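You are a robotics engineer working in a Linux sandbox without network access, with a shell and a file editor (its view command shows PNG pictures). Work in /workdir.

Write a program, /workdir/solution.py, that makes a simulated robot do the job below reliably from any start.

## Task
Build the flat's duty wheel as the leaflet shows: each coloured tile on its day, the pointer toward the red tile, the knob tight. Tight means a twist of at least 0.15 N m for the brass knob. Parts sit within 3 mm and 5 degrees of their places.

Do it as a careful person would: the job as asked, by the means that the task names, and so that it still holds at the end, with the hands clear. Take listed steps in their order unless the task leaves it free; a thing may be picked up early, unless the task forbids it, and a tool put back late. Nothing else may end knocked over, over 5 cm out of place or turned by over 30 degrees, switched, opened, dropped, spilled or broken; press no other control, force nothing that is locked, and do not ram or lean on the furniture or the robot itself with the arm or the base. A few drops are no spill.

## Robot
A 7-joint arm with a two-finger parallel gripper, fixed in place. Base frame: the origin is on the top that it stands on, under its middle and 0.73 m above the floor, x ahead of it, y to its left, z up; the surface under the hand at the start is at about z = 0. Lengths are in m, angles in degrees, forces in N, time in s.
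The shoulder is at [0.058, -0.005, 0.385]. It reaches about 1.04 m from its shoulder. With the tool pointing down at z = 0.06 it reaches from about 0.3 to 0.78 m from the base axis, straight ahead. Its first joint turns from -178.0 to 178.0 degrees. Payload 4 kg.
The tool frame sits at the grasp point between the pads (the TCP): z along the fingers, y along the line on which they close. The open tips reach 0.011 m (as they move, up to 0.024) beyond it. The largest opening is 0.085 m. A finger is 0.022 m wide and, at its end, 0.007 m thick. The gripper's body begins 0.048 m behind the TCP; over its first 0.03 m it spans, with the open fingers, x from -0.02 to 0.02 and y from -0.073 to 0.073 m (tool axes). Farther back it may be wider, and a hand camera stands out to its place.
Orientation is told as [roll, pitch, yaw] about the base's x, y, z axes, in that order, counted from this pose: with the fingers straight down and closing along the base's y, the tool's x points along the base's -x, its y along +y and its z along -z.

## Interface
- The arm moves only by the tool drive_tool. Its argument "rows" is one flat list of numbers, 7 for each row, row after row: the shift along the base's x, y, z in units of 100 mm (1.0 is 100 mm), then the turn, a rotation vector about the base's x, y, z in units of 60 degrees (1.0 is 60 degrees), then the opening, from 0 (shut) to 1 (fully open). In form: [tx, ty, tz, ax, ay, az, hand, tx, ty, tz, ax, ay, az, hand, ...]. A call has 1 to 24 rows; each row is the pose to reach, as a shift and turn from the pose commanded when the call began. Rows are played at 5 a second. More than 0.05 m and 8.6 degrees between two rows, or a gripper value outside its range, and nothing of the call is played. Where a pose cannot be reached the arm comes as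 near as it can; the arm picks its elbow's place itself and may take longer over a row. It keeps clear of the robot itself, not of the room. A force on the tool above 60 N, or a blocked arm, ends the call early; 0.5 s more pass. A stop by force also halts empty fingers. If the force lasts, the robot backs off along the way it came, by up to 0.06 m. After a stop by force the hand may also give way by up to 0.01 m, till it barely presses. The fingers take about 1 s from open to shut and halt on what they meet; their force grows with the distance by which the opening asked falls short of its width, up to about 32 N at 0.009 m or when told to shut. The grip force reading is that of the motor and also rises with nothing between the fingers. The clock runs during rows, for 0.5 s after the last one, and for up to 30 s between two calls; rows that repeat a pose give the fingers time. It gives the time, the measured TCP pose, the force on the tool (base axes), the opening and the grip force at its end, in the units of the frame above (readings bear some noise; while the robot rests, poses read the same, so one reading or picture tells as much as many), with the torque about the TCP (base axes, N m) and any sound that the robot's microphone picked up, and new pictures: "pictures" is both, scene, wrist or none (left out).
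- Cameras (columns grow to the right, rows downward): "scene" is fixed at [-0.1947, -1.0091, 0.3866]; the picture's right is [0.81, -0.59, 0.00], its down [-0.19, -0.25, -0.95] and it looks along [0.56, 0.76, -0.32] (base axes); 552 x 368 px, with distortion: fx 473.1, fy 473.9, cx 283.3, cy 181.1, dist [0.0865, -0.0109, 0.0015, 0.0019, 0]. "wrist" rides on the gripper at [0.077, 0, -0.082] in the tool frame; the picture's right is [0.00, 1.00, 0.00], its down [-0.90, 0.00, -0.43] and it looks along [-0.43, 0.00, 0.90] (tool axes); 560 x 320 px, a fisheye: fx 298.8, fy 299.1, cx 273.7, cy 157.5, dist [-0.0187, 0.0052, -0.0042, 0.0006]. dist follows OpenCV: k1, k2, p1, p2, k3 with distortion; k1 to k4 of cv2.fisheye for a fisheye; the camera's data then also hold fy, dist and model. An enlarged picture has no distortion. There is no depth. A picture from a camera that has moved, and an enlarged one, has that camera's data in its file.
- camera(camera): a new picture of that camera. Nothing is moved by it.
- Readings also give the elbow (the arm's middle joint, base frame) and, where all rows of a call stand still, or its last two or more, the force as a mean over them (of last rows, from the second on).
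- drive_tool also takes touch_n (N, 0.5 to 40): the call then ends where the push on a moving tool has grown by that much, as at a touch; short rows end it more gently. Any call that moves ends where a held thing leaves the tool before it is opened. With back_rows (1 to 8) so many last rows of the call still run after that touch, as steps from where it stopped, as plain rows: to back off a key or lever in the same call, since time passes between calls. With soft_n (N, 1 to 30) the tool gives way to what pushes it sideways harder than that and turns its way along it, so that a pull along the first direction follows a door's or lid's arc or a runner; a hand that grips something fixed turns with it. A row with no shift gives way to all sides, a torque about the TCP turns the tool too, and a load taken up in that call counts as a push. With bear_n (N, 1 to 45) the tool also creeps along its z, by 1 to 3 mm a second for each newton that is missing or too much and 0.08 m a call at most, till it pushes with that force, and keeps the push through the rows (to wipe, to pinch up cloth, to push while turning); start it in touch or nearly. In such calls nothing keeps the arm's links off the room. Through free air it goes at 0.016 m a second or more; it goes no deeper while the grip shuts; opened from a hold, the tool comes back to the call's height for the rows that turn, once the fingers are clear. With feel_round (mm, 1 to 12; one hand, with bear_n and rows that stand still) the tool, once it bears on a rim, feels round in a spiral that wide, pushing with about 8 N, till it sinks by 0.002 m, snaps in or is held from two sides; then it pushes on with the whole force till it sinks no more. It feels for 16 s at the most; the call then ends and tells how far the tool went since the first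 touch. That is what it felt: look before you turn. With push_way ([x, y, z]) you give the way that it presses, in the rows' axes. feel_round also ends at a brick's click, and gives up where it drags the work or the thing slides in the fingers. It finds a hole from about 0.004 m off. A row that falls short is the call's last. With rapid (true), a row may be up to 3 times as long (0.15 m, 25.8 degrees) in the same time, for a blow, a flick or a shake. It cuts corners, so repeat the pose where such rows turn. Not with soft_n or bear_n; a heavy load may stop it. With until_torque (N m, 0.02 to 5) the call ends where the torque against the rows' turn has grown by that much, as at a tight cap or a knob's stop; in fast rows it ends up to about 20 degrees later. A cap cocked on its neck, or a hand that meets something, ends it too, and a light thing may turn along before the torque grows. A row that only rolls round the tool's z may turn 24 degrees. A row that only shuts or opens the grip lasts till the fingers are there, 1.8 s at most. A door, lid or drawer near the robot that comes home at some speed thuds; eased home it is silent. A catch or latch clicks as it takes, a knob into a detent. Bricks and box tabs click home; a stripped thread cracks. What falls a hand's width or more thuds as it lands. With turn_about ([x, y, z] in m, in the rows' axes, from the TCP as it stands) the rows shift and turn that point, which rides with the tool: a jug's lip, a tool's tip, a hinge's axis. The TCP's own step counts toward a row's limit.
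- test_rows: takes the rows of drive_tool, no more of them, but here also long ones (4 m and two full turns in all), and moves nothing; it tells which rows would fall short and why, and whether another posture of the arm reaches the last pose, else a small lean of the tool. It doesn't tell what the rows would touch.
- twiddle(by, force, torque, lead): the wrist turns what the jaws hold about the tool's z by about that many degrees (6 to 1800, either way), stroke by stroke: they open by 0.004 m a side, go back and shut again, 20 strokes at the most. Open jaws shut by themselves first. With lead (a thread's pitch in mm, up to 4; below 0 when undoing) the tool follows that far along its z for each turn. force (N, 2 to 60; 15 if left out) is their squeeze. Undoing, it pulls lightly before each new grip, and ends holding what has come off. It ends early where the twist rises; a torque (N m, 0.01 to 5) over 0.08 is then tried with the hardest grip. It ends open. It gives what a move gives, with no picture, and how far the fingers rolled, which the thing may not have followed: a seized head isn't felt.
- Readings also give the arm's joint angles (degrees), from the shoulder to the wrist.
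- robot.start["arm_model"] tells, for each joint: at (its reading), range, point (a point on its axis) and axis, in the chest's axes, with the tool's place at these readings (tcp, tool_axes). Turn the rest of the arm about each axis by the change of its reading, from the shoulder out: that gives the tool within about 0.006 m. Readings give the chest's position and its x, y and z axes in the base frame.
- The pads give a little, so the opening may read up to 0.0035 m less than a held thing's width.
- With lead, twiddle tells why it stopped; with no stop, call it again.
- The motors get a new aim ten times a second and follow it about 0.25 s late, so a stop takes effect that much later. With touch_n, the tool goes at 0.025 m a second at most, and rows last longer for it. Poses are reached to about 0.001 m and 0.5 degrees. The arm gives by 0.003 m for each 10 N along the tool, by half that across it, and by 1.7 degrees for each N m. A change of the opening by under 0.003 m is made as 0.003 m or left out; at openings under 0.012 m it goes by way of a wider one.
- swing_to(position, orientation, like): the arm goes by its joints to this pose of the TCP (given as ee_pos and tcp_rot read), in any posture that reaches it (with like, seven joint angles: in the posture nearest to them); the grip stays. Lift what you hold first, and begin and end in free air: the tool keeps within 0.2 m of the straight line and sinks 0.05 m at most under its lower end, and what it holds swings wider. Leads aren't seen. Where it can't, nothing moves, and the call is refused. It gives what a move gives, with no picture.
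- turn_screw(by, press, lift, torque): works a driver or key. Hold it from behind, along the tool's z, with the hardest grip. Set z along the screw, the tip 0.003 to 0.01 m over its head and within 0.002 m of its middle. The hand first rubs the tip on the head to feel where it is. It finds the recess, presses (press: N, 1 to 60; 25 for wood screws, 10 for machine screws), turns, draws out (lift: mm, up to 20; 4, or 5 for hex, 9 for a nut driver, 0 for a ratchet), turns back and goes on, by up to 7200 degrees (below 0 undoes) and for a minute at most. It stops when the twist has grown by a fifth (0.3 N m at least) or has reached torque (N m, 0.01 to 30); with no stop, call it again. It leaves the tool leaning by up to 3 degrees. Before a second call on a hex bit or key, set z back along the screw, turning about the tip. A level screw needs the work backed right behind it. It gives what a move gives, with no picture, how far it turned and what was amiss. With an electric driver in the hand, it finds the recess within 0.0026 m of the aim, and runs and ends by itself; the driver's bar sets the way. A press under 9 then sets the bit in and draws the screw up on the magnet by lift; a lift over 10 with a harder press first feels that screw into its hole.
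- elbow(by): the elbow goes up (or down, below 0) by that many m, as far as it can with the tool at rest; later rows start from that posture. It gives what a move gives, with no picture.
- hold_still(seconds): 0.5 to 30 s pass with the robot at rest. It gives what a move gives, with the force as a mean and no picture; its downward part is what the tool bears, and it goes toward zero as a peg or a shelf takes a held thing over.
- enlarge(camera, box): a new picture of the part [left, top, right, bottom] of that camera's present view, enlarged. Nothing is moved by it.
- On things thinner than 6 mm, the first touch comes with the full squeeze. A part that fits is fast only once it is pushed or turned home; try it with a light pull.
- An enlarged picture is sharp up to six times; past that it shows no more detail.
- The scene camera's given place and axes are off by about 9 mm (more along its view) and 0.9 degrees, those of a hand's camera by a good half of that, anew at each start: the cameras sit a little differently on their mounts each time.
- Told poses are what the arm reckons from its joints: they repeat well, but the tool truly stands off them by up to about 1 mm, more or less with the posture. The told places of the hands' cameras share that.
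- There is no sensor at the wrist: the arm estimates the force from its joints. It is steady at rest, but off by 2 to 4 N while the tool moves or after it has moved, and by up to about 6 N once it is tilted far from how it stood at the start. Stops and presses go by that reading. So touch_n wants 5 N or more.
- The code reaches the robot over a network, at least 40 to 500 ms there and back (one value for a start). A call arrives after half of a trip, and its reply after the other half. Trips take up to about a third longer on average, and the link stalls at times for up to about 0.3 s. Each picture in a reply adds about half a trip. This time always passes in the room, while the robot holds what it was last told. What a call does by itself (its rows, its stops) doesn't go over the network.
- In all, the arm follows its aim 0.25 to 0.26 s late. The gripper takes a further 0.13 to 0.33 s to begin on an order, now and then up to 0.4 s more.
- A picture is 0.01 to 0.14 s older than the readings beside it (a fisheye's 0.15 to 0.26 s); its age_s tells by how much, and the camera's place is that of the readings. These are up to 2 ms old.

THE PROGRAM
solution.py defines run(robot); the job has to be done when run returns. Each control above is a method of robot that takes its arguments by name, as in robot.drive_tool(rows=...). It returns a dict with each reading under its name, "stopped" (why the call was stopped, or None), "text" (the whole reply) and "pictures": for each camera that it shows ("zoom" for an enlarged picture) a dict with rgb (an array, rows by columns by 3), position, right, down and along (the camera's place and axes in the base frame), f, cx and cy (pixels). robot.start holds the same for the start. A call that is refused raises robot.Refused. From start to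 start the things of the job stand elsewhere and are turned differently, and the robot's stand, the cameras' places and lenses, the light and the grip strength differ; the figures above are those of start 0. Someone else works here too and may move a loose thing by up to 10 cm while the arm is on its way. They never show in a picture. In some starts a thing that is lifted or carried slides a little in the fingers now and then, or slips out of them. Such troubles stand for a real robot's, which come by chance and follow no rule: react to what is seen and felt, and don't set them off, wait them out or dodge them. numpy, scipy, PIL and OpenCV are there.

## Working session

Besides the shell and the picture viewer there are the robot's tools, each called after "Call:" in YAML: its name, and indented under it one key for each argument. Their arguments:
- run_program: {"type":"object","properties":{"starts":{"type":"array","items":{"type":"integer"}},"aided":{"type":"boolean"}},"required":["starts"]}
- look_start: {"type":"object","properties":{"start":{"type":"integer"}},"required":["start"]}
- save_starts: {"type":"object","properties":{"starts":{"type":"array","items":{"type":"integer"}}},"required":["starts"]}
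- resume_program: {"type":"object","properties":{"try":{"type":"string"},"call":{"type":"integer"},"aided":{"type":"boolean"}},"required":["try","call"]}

Start 0 reads:
clock: 0.0
ee_pos: [0.4531, -0.2684, 0.3584]
tcp_rot: [0.0, 0.0, 0.1]
contact_force: [0.0, -0.1, -0.1]
torque: [0.02, -0.02, -0.01]
opening: 0.085
grasp_force: 0.0
joint angles: [-22.3, 25.2, 18.6, 83.8, -8.2, 72.2, -138.2]
elbow: [0.2261, -0.074, 0.765]
chest position: [-0.0001, -0.0001, 0.3848]
chest axes: [[1.0, 0.0004, 0.0], [-0.0004, 1.0, 0.0], [0.0, 0.0, 1.0]]
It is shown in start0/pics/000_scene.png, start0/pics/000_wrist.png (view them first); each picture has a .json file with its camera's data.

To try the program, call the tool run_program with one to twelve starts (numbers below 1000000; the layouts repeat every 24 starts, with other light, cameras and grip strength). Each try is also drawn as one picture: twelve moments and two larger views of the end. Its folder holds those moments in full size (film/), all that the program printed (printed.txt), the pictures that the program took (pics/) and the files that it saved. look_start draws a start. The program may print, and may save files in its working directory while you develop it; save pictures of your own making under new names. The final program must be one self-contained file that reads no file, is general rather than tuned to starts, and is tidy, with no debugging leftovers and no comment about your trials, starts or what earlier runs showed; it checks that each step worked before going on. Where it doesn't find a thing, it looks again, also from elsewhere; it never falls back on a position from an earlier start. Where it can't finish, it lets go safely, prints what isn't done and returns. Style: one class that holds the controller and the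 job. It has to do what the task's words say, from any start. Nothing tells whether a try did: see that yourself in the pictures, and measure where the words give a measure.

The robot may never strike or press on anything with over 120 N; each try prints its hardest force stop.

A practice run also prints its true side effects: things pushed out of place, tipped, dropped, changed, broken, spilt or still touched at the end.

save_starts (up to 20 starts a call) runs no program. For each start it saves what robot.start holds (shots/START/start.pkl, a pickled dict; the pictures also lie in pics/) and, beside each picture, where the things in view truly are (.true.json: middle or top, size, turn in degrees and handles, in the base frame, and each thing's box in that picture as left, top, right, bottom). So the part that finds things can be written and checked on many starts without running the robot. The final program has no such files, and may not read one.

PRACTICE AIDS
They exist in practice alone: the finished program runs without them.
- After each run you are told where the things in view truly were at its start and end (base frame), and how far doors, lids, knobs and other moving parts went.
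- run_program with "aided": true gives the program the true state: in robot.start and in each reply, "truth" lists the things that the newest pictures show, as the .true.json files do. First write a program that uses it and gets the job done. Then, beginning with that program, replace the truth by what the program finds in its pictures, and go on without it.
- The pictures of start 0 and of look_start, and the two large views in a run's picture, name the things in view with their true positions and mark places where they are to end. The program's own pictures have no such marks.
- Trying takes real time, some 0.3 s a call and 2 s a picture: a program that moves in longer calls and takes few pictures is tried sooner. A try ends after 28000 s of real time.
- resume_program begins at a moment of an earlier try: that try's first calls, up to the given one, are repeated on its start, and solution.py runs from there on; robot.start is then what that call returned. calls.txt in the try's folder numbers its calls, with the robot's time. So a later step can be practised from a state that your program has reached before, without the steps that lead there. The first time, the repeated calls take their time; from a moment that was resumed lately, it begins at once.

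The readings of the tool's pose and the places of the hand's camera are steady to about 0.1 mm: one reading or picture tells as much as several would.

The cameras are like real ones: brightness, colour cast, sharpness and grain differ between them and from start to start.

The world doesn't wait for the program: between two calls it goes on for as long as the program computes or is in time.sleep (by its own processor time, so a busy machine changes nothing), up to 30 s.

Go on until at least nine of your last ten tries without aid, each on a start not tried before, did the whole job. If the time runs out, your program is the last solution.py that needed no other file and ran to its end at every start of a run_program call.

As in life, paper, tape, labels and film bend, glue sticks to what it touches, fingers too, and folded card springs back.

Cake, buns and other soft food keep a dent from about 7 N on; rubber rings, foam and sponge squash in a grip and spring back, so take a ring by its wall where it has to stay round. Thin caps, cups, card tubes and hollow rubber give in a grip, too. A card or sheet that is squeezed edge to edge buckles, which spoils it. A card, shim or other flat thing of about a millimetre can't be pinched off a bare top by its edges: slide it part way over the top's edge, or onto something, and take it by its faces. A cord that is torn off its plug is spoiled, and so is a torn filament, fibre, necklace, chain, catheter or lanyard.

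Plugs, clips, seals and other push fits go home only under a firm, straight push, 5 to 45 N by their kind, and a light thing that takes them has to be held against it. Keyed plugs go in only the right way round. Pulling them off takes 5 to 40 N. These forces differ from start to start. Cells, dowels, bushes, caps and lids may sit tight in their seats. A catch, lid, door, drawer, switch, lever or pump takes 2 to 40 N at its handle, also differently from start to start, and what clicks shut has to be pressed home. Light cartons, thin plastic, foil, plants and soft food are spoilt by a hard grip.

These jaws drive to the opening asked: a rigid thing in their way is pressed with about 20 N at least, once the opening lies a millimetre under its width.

```bash
cd /workdir; ls -laR . | head -50; cat start0/pics/*.json
```

```text
.:
total 16
drwxr-xr-x  4 agent agent 4096 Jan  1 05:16 .
drwxr-xr-x 22 root  root  4096 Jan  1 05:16 ..
drwxr-xr-x  2 agent agent 4096 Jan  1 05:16 pics
drwxr-xr-x  3 agent agent 4096 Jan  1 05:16 start0

./pics:
total 8
drwxr-xr-x 2 agent agent 4096 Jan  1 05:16 .
drwxr-xr-x 4 agent agent 4096 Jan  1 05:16 ..

./start0:
total 12
drwxr-xr-x 3 agent agent 4096 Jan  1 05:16 .
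drwxr-xr-x 4 agent agent 4096 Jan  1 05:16 ..
drwxr-xr-x 2 agent agent 4096 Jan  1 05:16 pics

./start0/pics:
total 644
drwxr-xr-x 2 agent agent   4096 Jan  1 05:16 .
drwxr-xr-x 3 agent agent   4096 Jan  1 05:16 ..
-rw-r--r-- 1 agent agent    278 Jan  1  1970 000_scene.json
-rw-r--r-- 1 agent agent 331749 Jan  1  1970 000_scene.png
-rw-r--r-- 1 agent agent    273 Jan  1  1970 000_wrist.json
-rw-r--r-- 1 agent agent 309823 Jan  1  1970 000_wrist.png
{"position": [-0.1947, -1.0091, 0.3866], "right": [0.8059, -0.5921, 0.0], "down": [-0.1865, -0.2539, -0.9491], "along": [0.5619, 0.7648, -0.3151], "f": 473.1, "cx": 283.3, "cy": 181.1, "fy": 473.9, "dist": [0.0865, -0.0109, 0.0015, 0.0019, 0], "model": "radial", "age_s": 0.109}{"position": [0.3768, -0.2694, 0.4401], "right": [-0.0016, 1.0, 0.0017], "down": [0.9028, 0.0007, 0.4299], "along": [0.4299, 0.0022, -0.9028], "f": 298.8, "cx": 273.7, "cy": 157.5, "fy": 299.1, "dist": [-0.0187, 0.0052, -0.0042, 0.0006], "model": "fisheye", "age_s": 0.214}
```

View /workdir/start0/pics/000_scene.png

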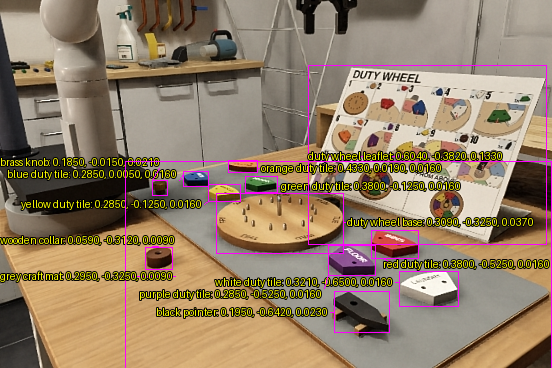

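View /workdir/start0/pics/000_wrist.png

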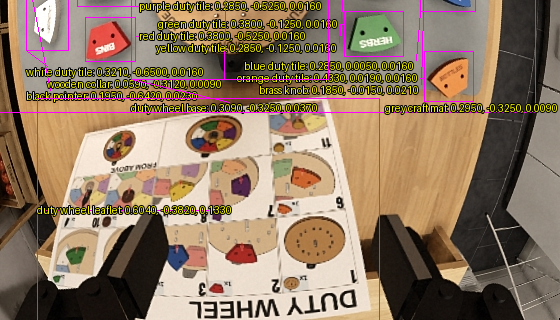

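Call:
save_starts:
  starts: [0,1,2,3,4,5,6,7,8,9,10,11]

```text
shots/0: start.pkl, pics/000_scene.true.json, pics/000_wrist.true.json
shots/1: start.pkl, pics/000_scene.true.json, pics/000_wrist.true.json
shots/2: start.pkl, pics/000_scene.true.json, pics/000_wrist.true.json
shots/3: start.pkl, pics/000_scene.true.json, pics/000_wrist.true.json
shots/4: start.pkl, pics/000_scene.true.json, pics/000_wrist.true.json
shots/5: start.pkl, pics/000_scene.true.json, pics/000_wrist.true.json
shots/6: start.pkl, pics/000_scene.true.json, pics/000_wrist.true.json
shots/7: start.pkl, pics/000_scene.true.json, pics/000_wrist.true.json
shots/8: start.pkl, pics/000_scene.true.json, pics/000_wrist.true.json
shots/9: start.pkl, pics/000_scene.true.json, pics/000_wrist.true.json
shots/10: start.pkl, pics/000_scene.true.json, pics/000_wrist.true.json
shots/11: start.pkl, pics/000_scene.true.json, pics/000_wrist.true.json
```

```bash
cd /workdir; ls -R . | head -80; nproc; free -g; python3 -c "import cv2, scipy, numpy, PIL; print(cv2.__version__, scipy.__version__, numpy.__version__, PIL.__version__)"; python3 --version; pip list 2>/dev/null
```

```text
.:
pics
shots
start0

./pics:

./shots:
0
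1
10
11
2
3
4
5
6
7
8
9

./shots/0:
pics
start.pkl

./shots/0/pics:
000_scene.json
000_scene.png
000_scene.true.json
000_wrist.json
000_wrist.png
000_wrist.true.json

./shots/1:
pics
start.pkl

./shots/1/pics:
000_scene.json
000_scene.png
000_scene.true.json
000_wrist.json
000_wrist.png
000_wrist.true.json

./shots/10:
pics
start.pkl

./shots/10/pics:
000_scene.json
000_scene.png
000_scene.true.json
000_wrist.json
000_wrist.png
000_wrist.true.json

./shots/11:
pics
start.pkl

./shots/11/pics:
000_scene.json
000_scene.png
000_scene.true.json
000_wrist.json
000_wrist.png
000_wrist.true.json

./shots/2:
pics
start.pkl

./shots/2/pics:
000_scene.json
000_scene.png
000_scene.true.json
000_wrist.json
000_wrist.png
000_wrist.true.json
2
               total        used        free      shared  buff/cache   available
Mem:               3           0           3           0           0           3
Swap:              0           0           0
4.12.0 1.16.1 2.3.5 12.3.0
Python 3.13.15
```

```bash
cd /workdir; cat shots/0/pics/000_scene.true.json; echo; cat shots/0/pics/000_wrist.true.json; echo; python3 -c "
import pickle
d=pickle.load(open('shots/0/start.pkl','rb'))
for k,v in d.items():
    if k!='pictures': print(k,v)
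for k,v in d['pictures'].items():
    print(k,{a:(b if a!='rgb' else b.shape) for a,b in v.items()})
"
```

```text
{"time_s": 0.0, "things": [{"name": "red duty tile", "centre": [0.38, -0.525, 0.016], "size": [0.082, 0.052, 0.015], "yaw": -82.0, "tilt": 0, "foot_top_z": [0.008, 0.023], "box": [371, 230, 418, 258]}, {"name": "blue duty tile", "centre": [0.285, 0.005, 0.016], "size": [0.082, 0.052, 0.015], "yaw": -102.0, "tilt": 0, "foot_top_z": [0.008, 0.023], "box": [183, 171, 208, 186]}, {"name": "white duty tile", "centre": [0.321, -0.65, 0.016], "size": [0.082, 0.052, 0.015], "yaw": -12.0, "tilt": 0, "foot_top_z": [0.008, 0.023], "box": [399, 271, 458, 306]}, {"name": "green duty tile", "centre": [0.38, -0.125, 0.016], "size": [0.082, 0.052, 0.015], "yaw": -76.0, "tilt": 0, "foot_top_z": [0.008, 0.023], "box": [245, 176, 277, 192]}, {"name": "orange duty tile", "centre": [0.433, 0.019, 0.016], "size": [0.082, 0.052, 0.015], "yaw": 123.0, "tilt": 0, "foot_top_z": [0.008, 0.023], "box": [228, 160, 257, 172]}, {"name": "purple duty tile", "centre": [0.285, -0.525, 0.016], "size": [0.082, 0.052, 0.015], "yaw": -99.0, "tilt": 0, "foot_top_z": [0.008, 0.023], "box": [328, 245, 375, 275]}, {"name": "yellow duty tile", "centre": [0.285, -0.125, 0.016], "size": [0.082, 0.052, 0.015], "yaw": -87.0, "tilt": 0, "foot_top_z": [0.008, 0.023], "box": [208, 184, 240, 201]}, {"name": "wooden collar", "centre": [0.059, -0.312, 0.009], "size": [0.04, 0.04, 0.018], "yaw": -150.0, "tilt": 0, "foot_top_z": [0.0, 0.018], "box": [145, 247, 172, 269]}, {"name": "black pointer", "centre": [0.195, -0.642, 0.023], "size": [0.028, 0.082, 0.01], "yaw": -180.0, "tilt": 0, "foot_top_z": [0.018, 0.028], "box": [334, 291, 389, 332]}, {"name": "brass knob", "centre": [0.185, -0.015, 0.021], "size": [0.032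, 0.032, 0.026], "yaw": -90.0, "tilt": 0, "foot_top_z": [0.008, 0.034], "box": [152, 180, 167, 195]}, {"name": "duty wheel leaflet", "centre": [0.604, -0.382, 0.133], "size": [0.42, 0.193, 0.265], "yaw": -82.0, "tilt": 0, "foot_top_z": [0.0, 0.265], "box": [308, 65, 546, 244]}, {"name": "duty wheel base", "centre": [0.309, -0.325, 0.037], "size": [0.24, 0.267, 0.057], "yaw": -90.0, "tilt": 0, "foot_top_z": [0.008, 0.065], "box": [216, 193, 343, 253]}, {"name": "grey craft mat", "centre": [0.295, -0.325, 0.009], "size": [0.84, 0.33, 0.018], "yaw": -90.0, "tilt": 0, "foot_top_z": [0.0, 0.018], "box": [125, 161, 551, 376]}]}
{"time_s": 0.0, "things": [{"name": "red duty tile", "centre": [0.38, -0.525, 0.016], "size": [0.082, 0.052, 0.015], "yaw": -82.0, "tilt": 0, "foot_top_z": [0.008, 0.023], "box": [85, 17, 135, 61]}, {"name": "blue duty tile", "centre": [0.285, 0.005, 0.016], "size": [0.082, 0.052, 0.015], "yaw": -102.0, "tilt": 0, "foot_top_z": [0.008, 0.023], "box": [420, -40, 475, 11]}, {"name": "white duty tile", "centre": [0.321, -0.65, 0.016], "size": [0.082, 0.052, 0.015], "yaw": -12.0, "tilt": 0, "foot_top_z": [0.008, 0.023], "box": [26, -9, 68, 50]}, {"name": "green duty tile", "centre": [0.38, -0.125, 0.016], "size": [0.082, 0.052, 0.015], "yaw": -76.0, "tilt": 0, "foot_top_z": [0.008, 0.023], "box": [344, 11, 403, 56]}, {"name": "orange duty tile", "centre": [0.433, 0.019, 0.016], "size": [0.082, 0.052, 0.015], "yaw": 123.0, "tilt": 0, "foot_top_z": [0.008, 0.023], "box": [424, 51, 473, 101]}, {"name": "purple duty tile", "centre": [0.285, -0.525, 0.016], "size": [0.082, 0.052, 0.015], "yaw": -99.0, "tilt": 0, "foot_top_z": [0.008, 0.023], "box": [77, -44, 135, 6]}, {"name": "yellow duty tile", "centre": [0.285, -0.125, 0.016], "size": [0.082, 0.052, 0.015], "yaw":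 -87.0, "tilt": 0, "foot_top_z": [0.008, 0.023], "box": [343, -51, 405, -7]}, {"name": "wooden collar", "centre": [0.059, -0.312, 0.009], "size": [0.04, 0.04, 0.018], "yaw": -150.0, "tilt": 0, "foot_top_z": [0.0, 0.018], "box": [228, -170, 260, -146]}, {"name": "black pointer", "centre": [0.195, -0.642, 0.023], "size": [0.028, 0.082, 0.01], "yaw": -180.0, "tilt": 0, "foot_top_z": [0.018, 0.028], "box": [26, -70, 75, -32]}, {"name": "brass knob", "centre": [0.185, -0.015, 0.021], "size": [0.032, 0.032, 0.026], "yaw": -90.0, "tilt": 0, "foot_top_z": [0.008, 0.034], "box": [425, -90, 459, -59]}, {"name": "duty wheel leaflet", "centre": [0.604, -0.382, 0.133], "size": [0.42, 0.193, 0.265], "yaw": -82.0, "tilt": 0, "foot_top_z": [0.0, 0.265], "box": [37, 98, 379, 326]}, {"name": "duty wheel base", "centre": [0.309, -0.325, 0.037], "size": [0.24, 0.267, 0.057], "yaw": -90.0, "tilt": 0, "foot_top_z": [0.008, 0.065], "box": [131, -106, 328, 79]}, {"name": "grey craft mat", "centre": [0.295, -0.325, 0.009], "size": [0.84, 0.33, 0.018], "yaw": -90.0, "tilt": 0, "foot_top_z": [0.0, 0.018], "box": [-27, -85, 535, 112]}]}
stopped None
text clock: 0.0
ee_pos: [0.4531, -0.2684, 0.3584]
tcp_rot: [0.0, 0.0, 0.1]
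contact_force: [0.0, -0.1, -0.1]
torque: [0.02, -0.02, -0.01]
opening: 0.085
grasp_force: 0.0
joint angles: [-22.3, 25.2, 18.6, 83.8, -8.2, 72.2, -138.2]
elbow: [0.2261, -0.074, 0.765]
chest position: [-0.0001, -0.0001, 0.3848]
chest axes: [[1.0, 0.0004, 0.0], [-0.0004, 1.0, 0.0], [0.0, 0.0, 1.0]]
clock 0.0
ee_pos [0.4531, -0.2684, 0.3584]
tcp_rot [0.0, 0.0, 0.1]
contact_force [0.0, -0.1, -0.1]
torque [0.02, -0.02, -0.01]
opening 0.085
grasp_force 0.0
joint angles [-22.3, 25.2, 18.6, 83.8, -8.2, 72.2, -138.2]
elbow [0.2261, -0.074, 0.765]
chest position [-0.0001, -0.0001, 0.3848]
chest axes [[1.0, 0.0004, 0.0], [-0.0004, 1.0, 0.0], [0.0, 0.0, 1.0]]
arm_model {'at': [-22.33, 25.25, 18.63, 83.83, -8.21, 72.24, -138.15], 'range': [[-175.0, 175.0], [-126.0, 126.0], [-175.0, 175.0], [2.0, 145.0], [-175.0, 175.0], [-117.0, 117.0], [-175.0, 175.0]], 'point': [[0.06, 0.0, -0.1283], [0.058, -0.005, 0.0], [0.1385, -0.045, 0.1903], [0.2256, -0.0742, 0.3797], [0.3775, -0.2016, 0.3153], [0.4529, -0.2687, 0.2831], [0.453, -0.2687, 0.1156]], 'axis': [[0.0, 0.0, 1.0], [0.3799, 0.925, 0.0], [-0.3946, 0.1621, -0.9045], [0.6272, 0.7668, -0.1362], [-0.71, 0.6349, 0.3047], [0.6665, 0.7455, -0.0002], [-0.0001, 0.0003, 1.0]], 'slides': [False, False, False, False, False, False, False], 'tcp': [0.453, -0.2687, -0.0264], 'tool_axes': [[-1.0, -0.0008, -0.0001], [-0.0008, 1.0, -0.0003], [0.0001, -0.0003, -1.0]]}
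scene {'position': array([-0.1947, -1.0091,  0.3866]), 'right': array([ 0.8059, -0.5921,  0.    ]), 'down': array([-0.1865, -0.2539, -0.9491]), 'along': array([ 0.5619,  0.7648, -0.3151]), 'f': 473.1, 'cx': 283.3, 'cy': 181.1, 'fy': 473.9, 'dist': array([ 0.0865, -0.0109,  0.0015,  0.0019,  0.    ]), 'model': 'radial', 'age_s': 0.109, 'rgb': (368, 552, 3)}
wrist {'position': array([ 0.3768, -0.2694,  0.4401]), 'right': array([-0.0016,  1.    ,  0.0017]), 'down': array([9.028e-01, 7.000e-04, 4.299e-01]), 'along': array([ 0.4299,  0.0022, -0.9028]), 'f': 298.8, 'cx': 273.7, 'cy': 157.5, 'fy': 299.1, 'dist': array([-0.0187,  0.0052, -0.0042,  0.0006]), 'model': 'fisheye', 'age_s': 0.214, 'rgb': (320, 560, 3)}
```

```bash
cd /workdir; python3 -c "
from PIL import Image
W=Image.new('RGB',(552*3,368*4))
for i in range(12):
    W.paste(Image.open(f'shots/{i}/pics/000_scene.png'),((i%3)*552,(i//3)*368))
W.save('m_scene.png')
W=Image.new('RGB',(560*3,320*4))
for i in range(12):
    W.paste(Image.open(f'shots/{i}/pics/000_wrist.png'),((i%3)*560,(i//3)*320))
W.save('m_wrist.png')
"
```

```text
(no output)
```

View /workdir/m_scene.png

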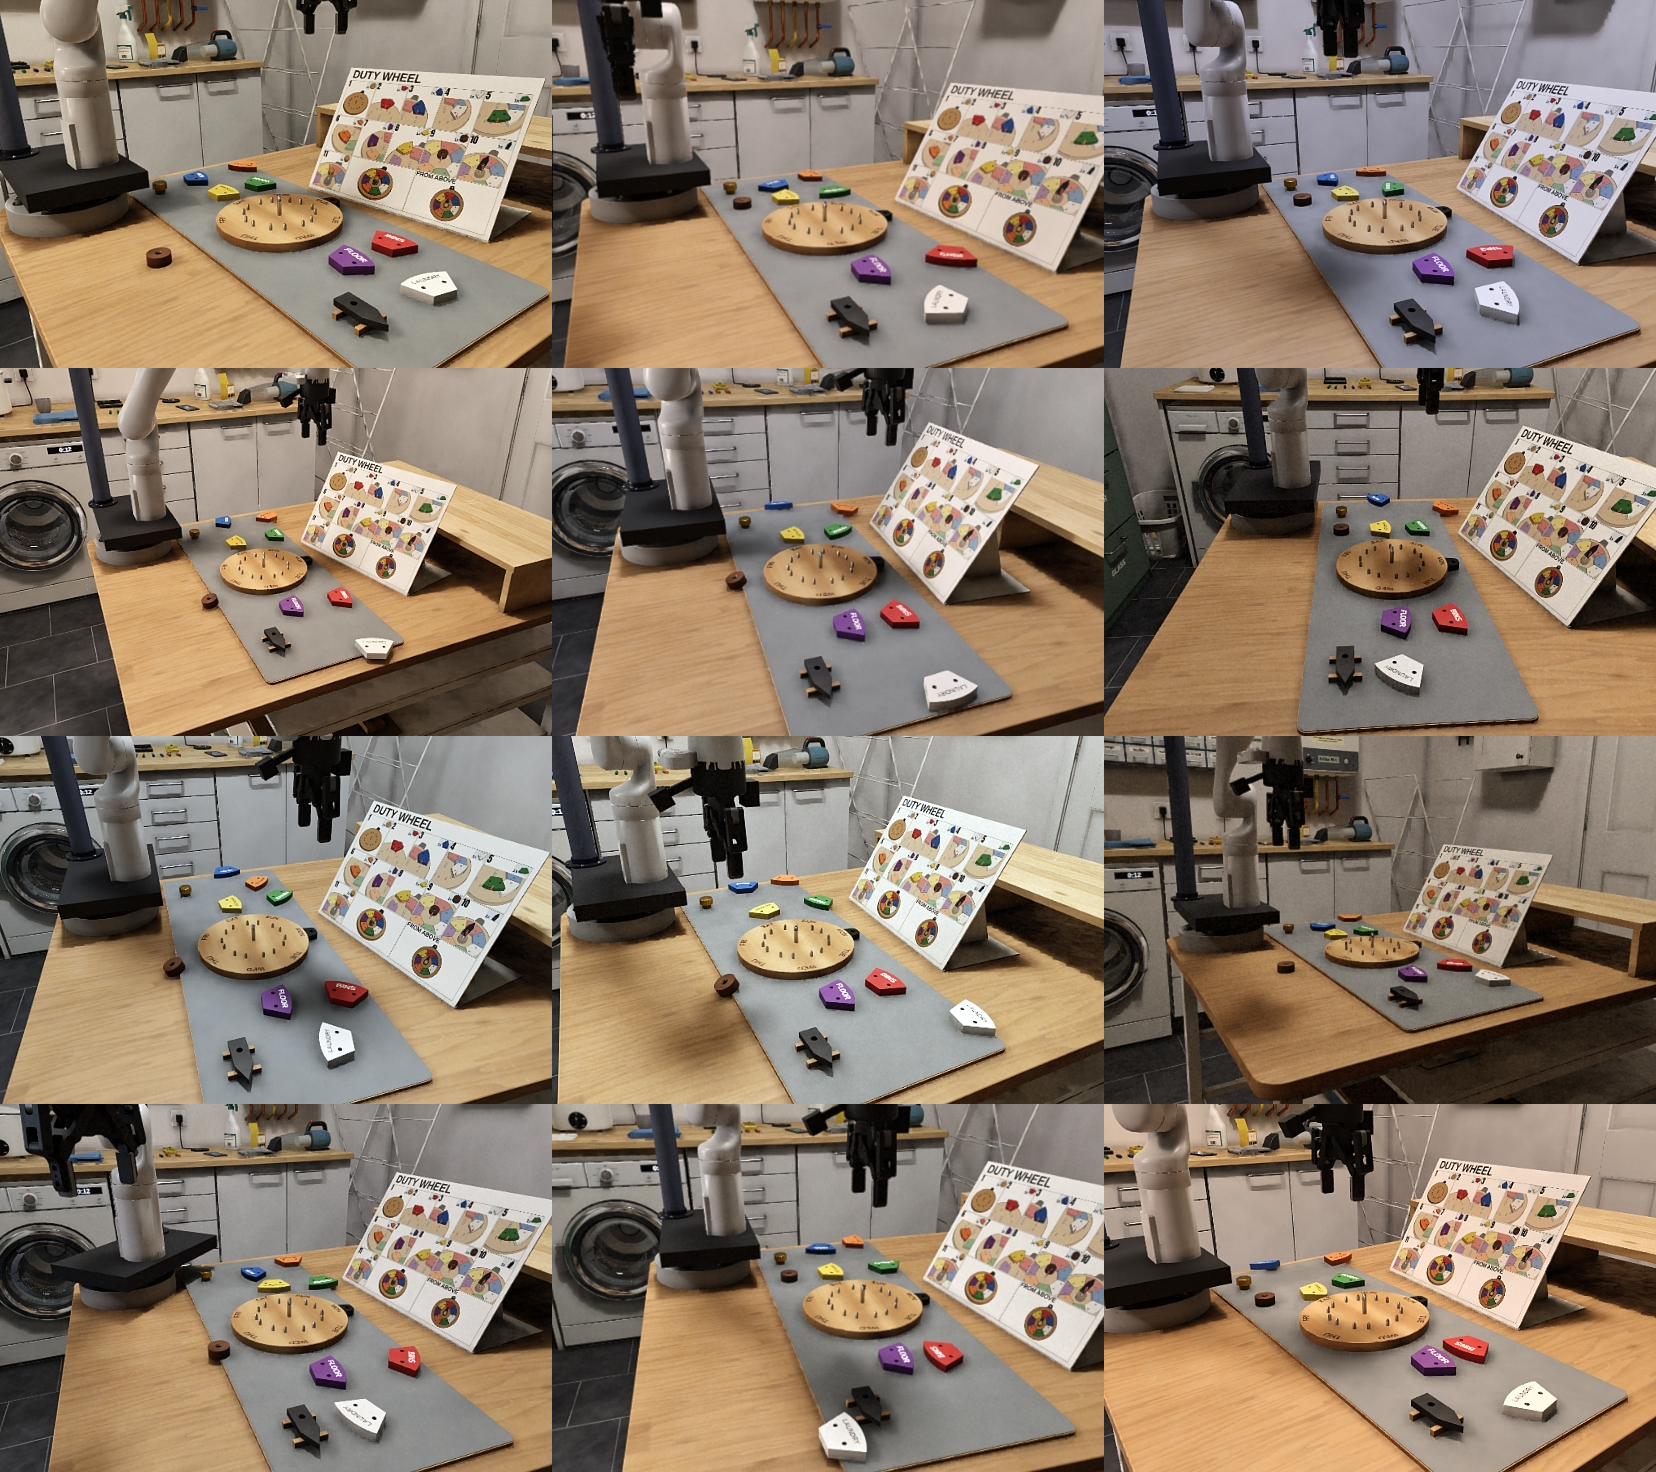

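View /workdir/m_wrist.png

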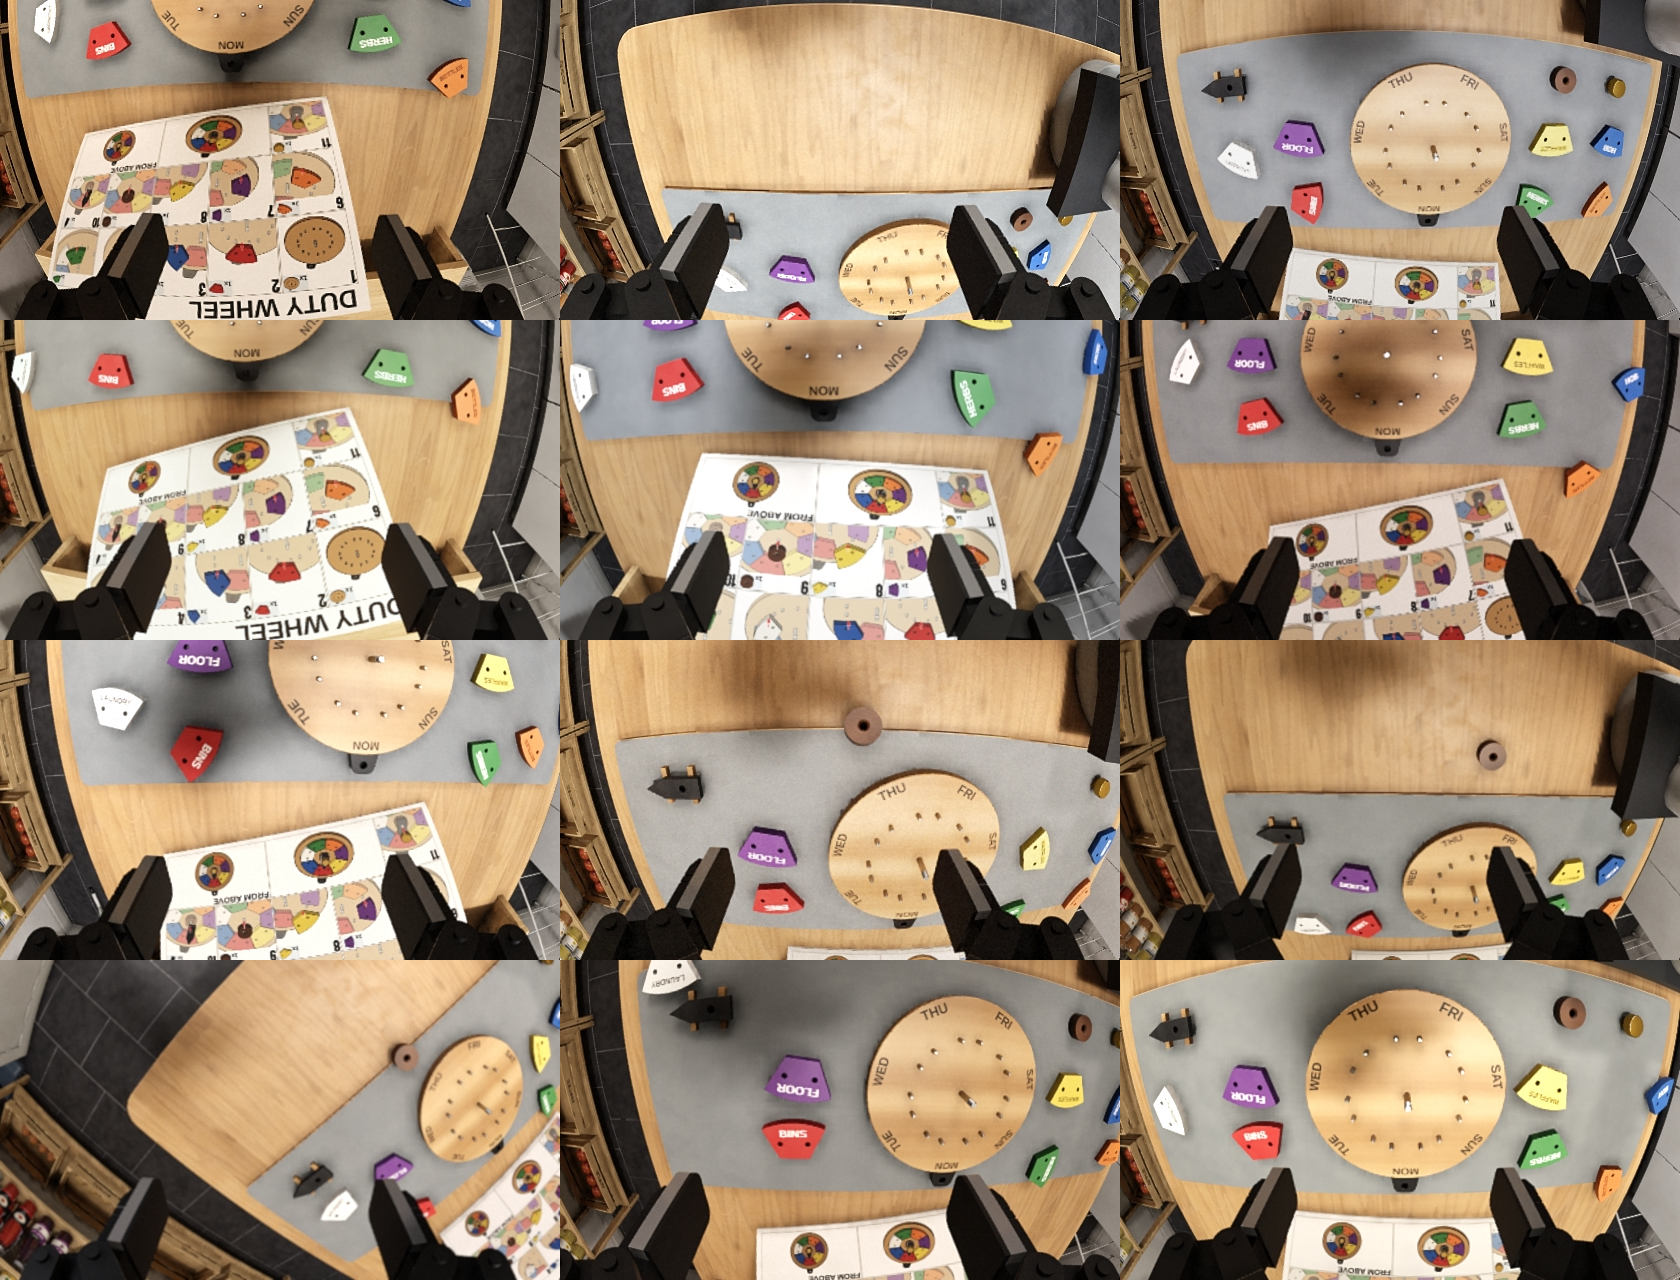

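Call:
save_starts:
  starts: [12,13,14,15,16,17,18,19,20,21,22,23]

```text
shots/12: start.pkl, pics/000_scene.true.json, pics/000_wrist.true.json
shots/13: start.pkl, pics/000_scene.true.json, pics/000_wrist.true.json
shots/14: start.pkl, pics/000_scene.true.json, pics/000_wrist.true.json
shots/15: start.pkl, pics/000_scene.true.json, pics/000_wrist.true.json
shots/16: start.pkl, pics/000_scene.true.json, pics/000_wrist.true.json
shots/17: start.pkl, pics/000_scene.true.json, pics/000_wrist.true.json
shots/18: start.pkl, pics/000_scene.true.json, pics/000_wrist.true.json
shots/19: start.pkl, pics/000_scene.true.json, pics/000_wrist.true.json
shots/20: start.pkl, pics/000_scene.true.json, pics/000_wrist.true.json
shots/21: start.pkl, pics/000_scene.true.json, pics/000_wrist.true.json
shots/22: start.pkl, pics/000_scene.true.json, pics/000_wrist.true.json
shots/23: start.pkl, pics/000_scene.true.json, pics/000_wrist.true.json
```

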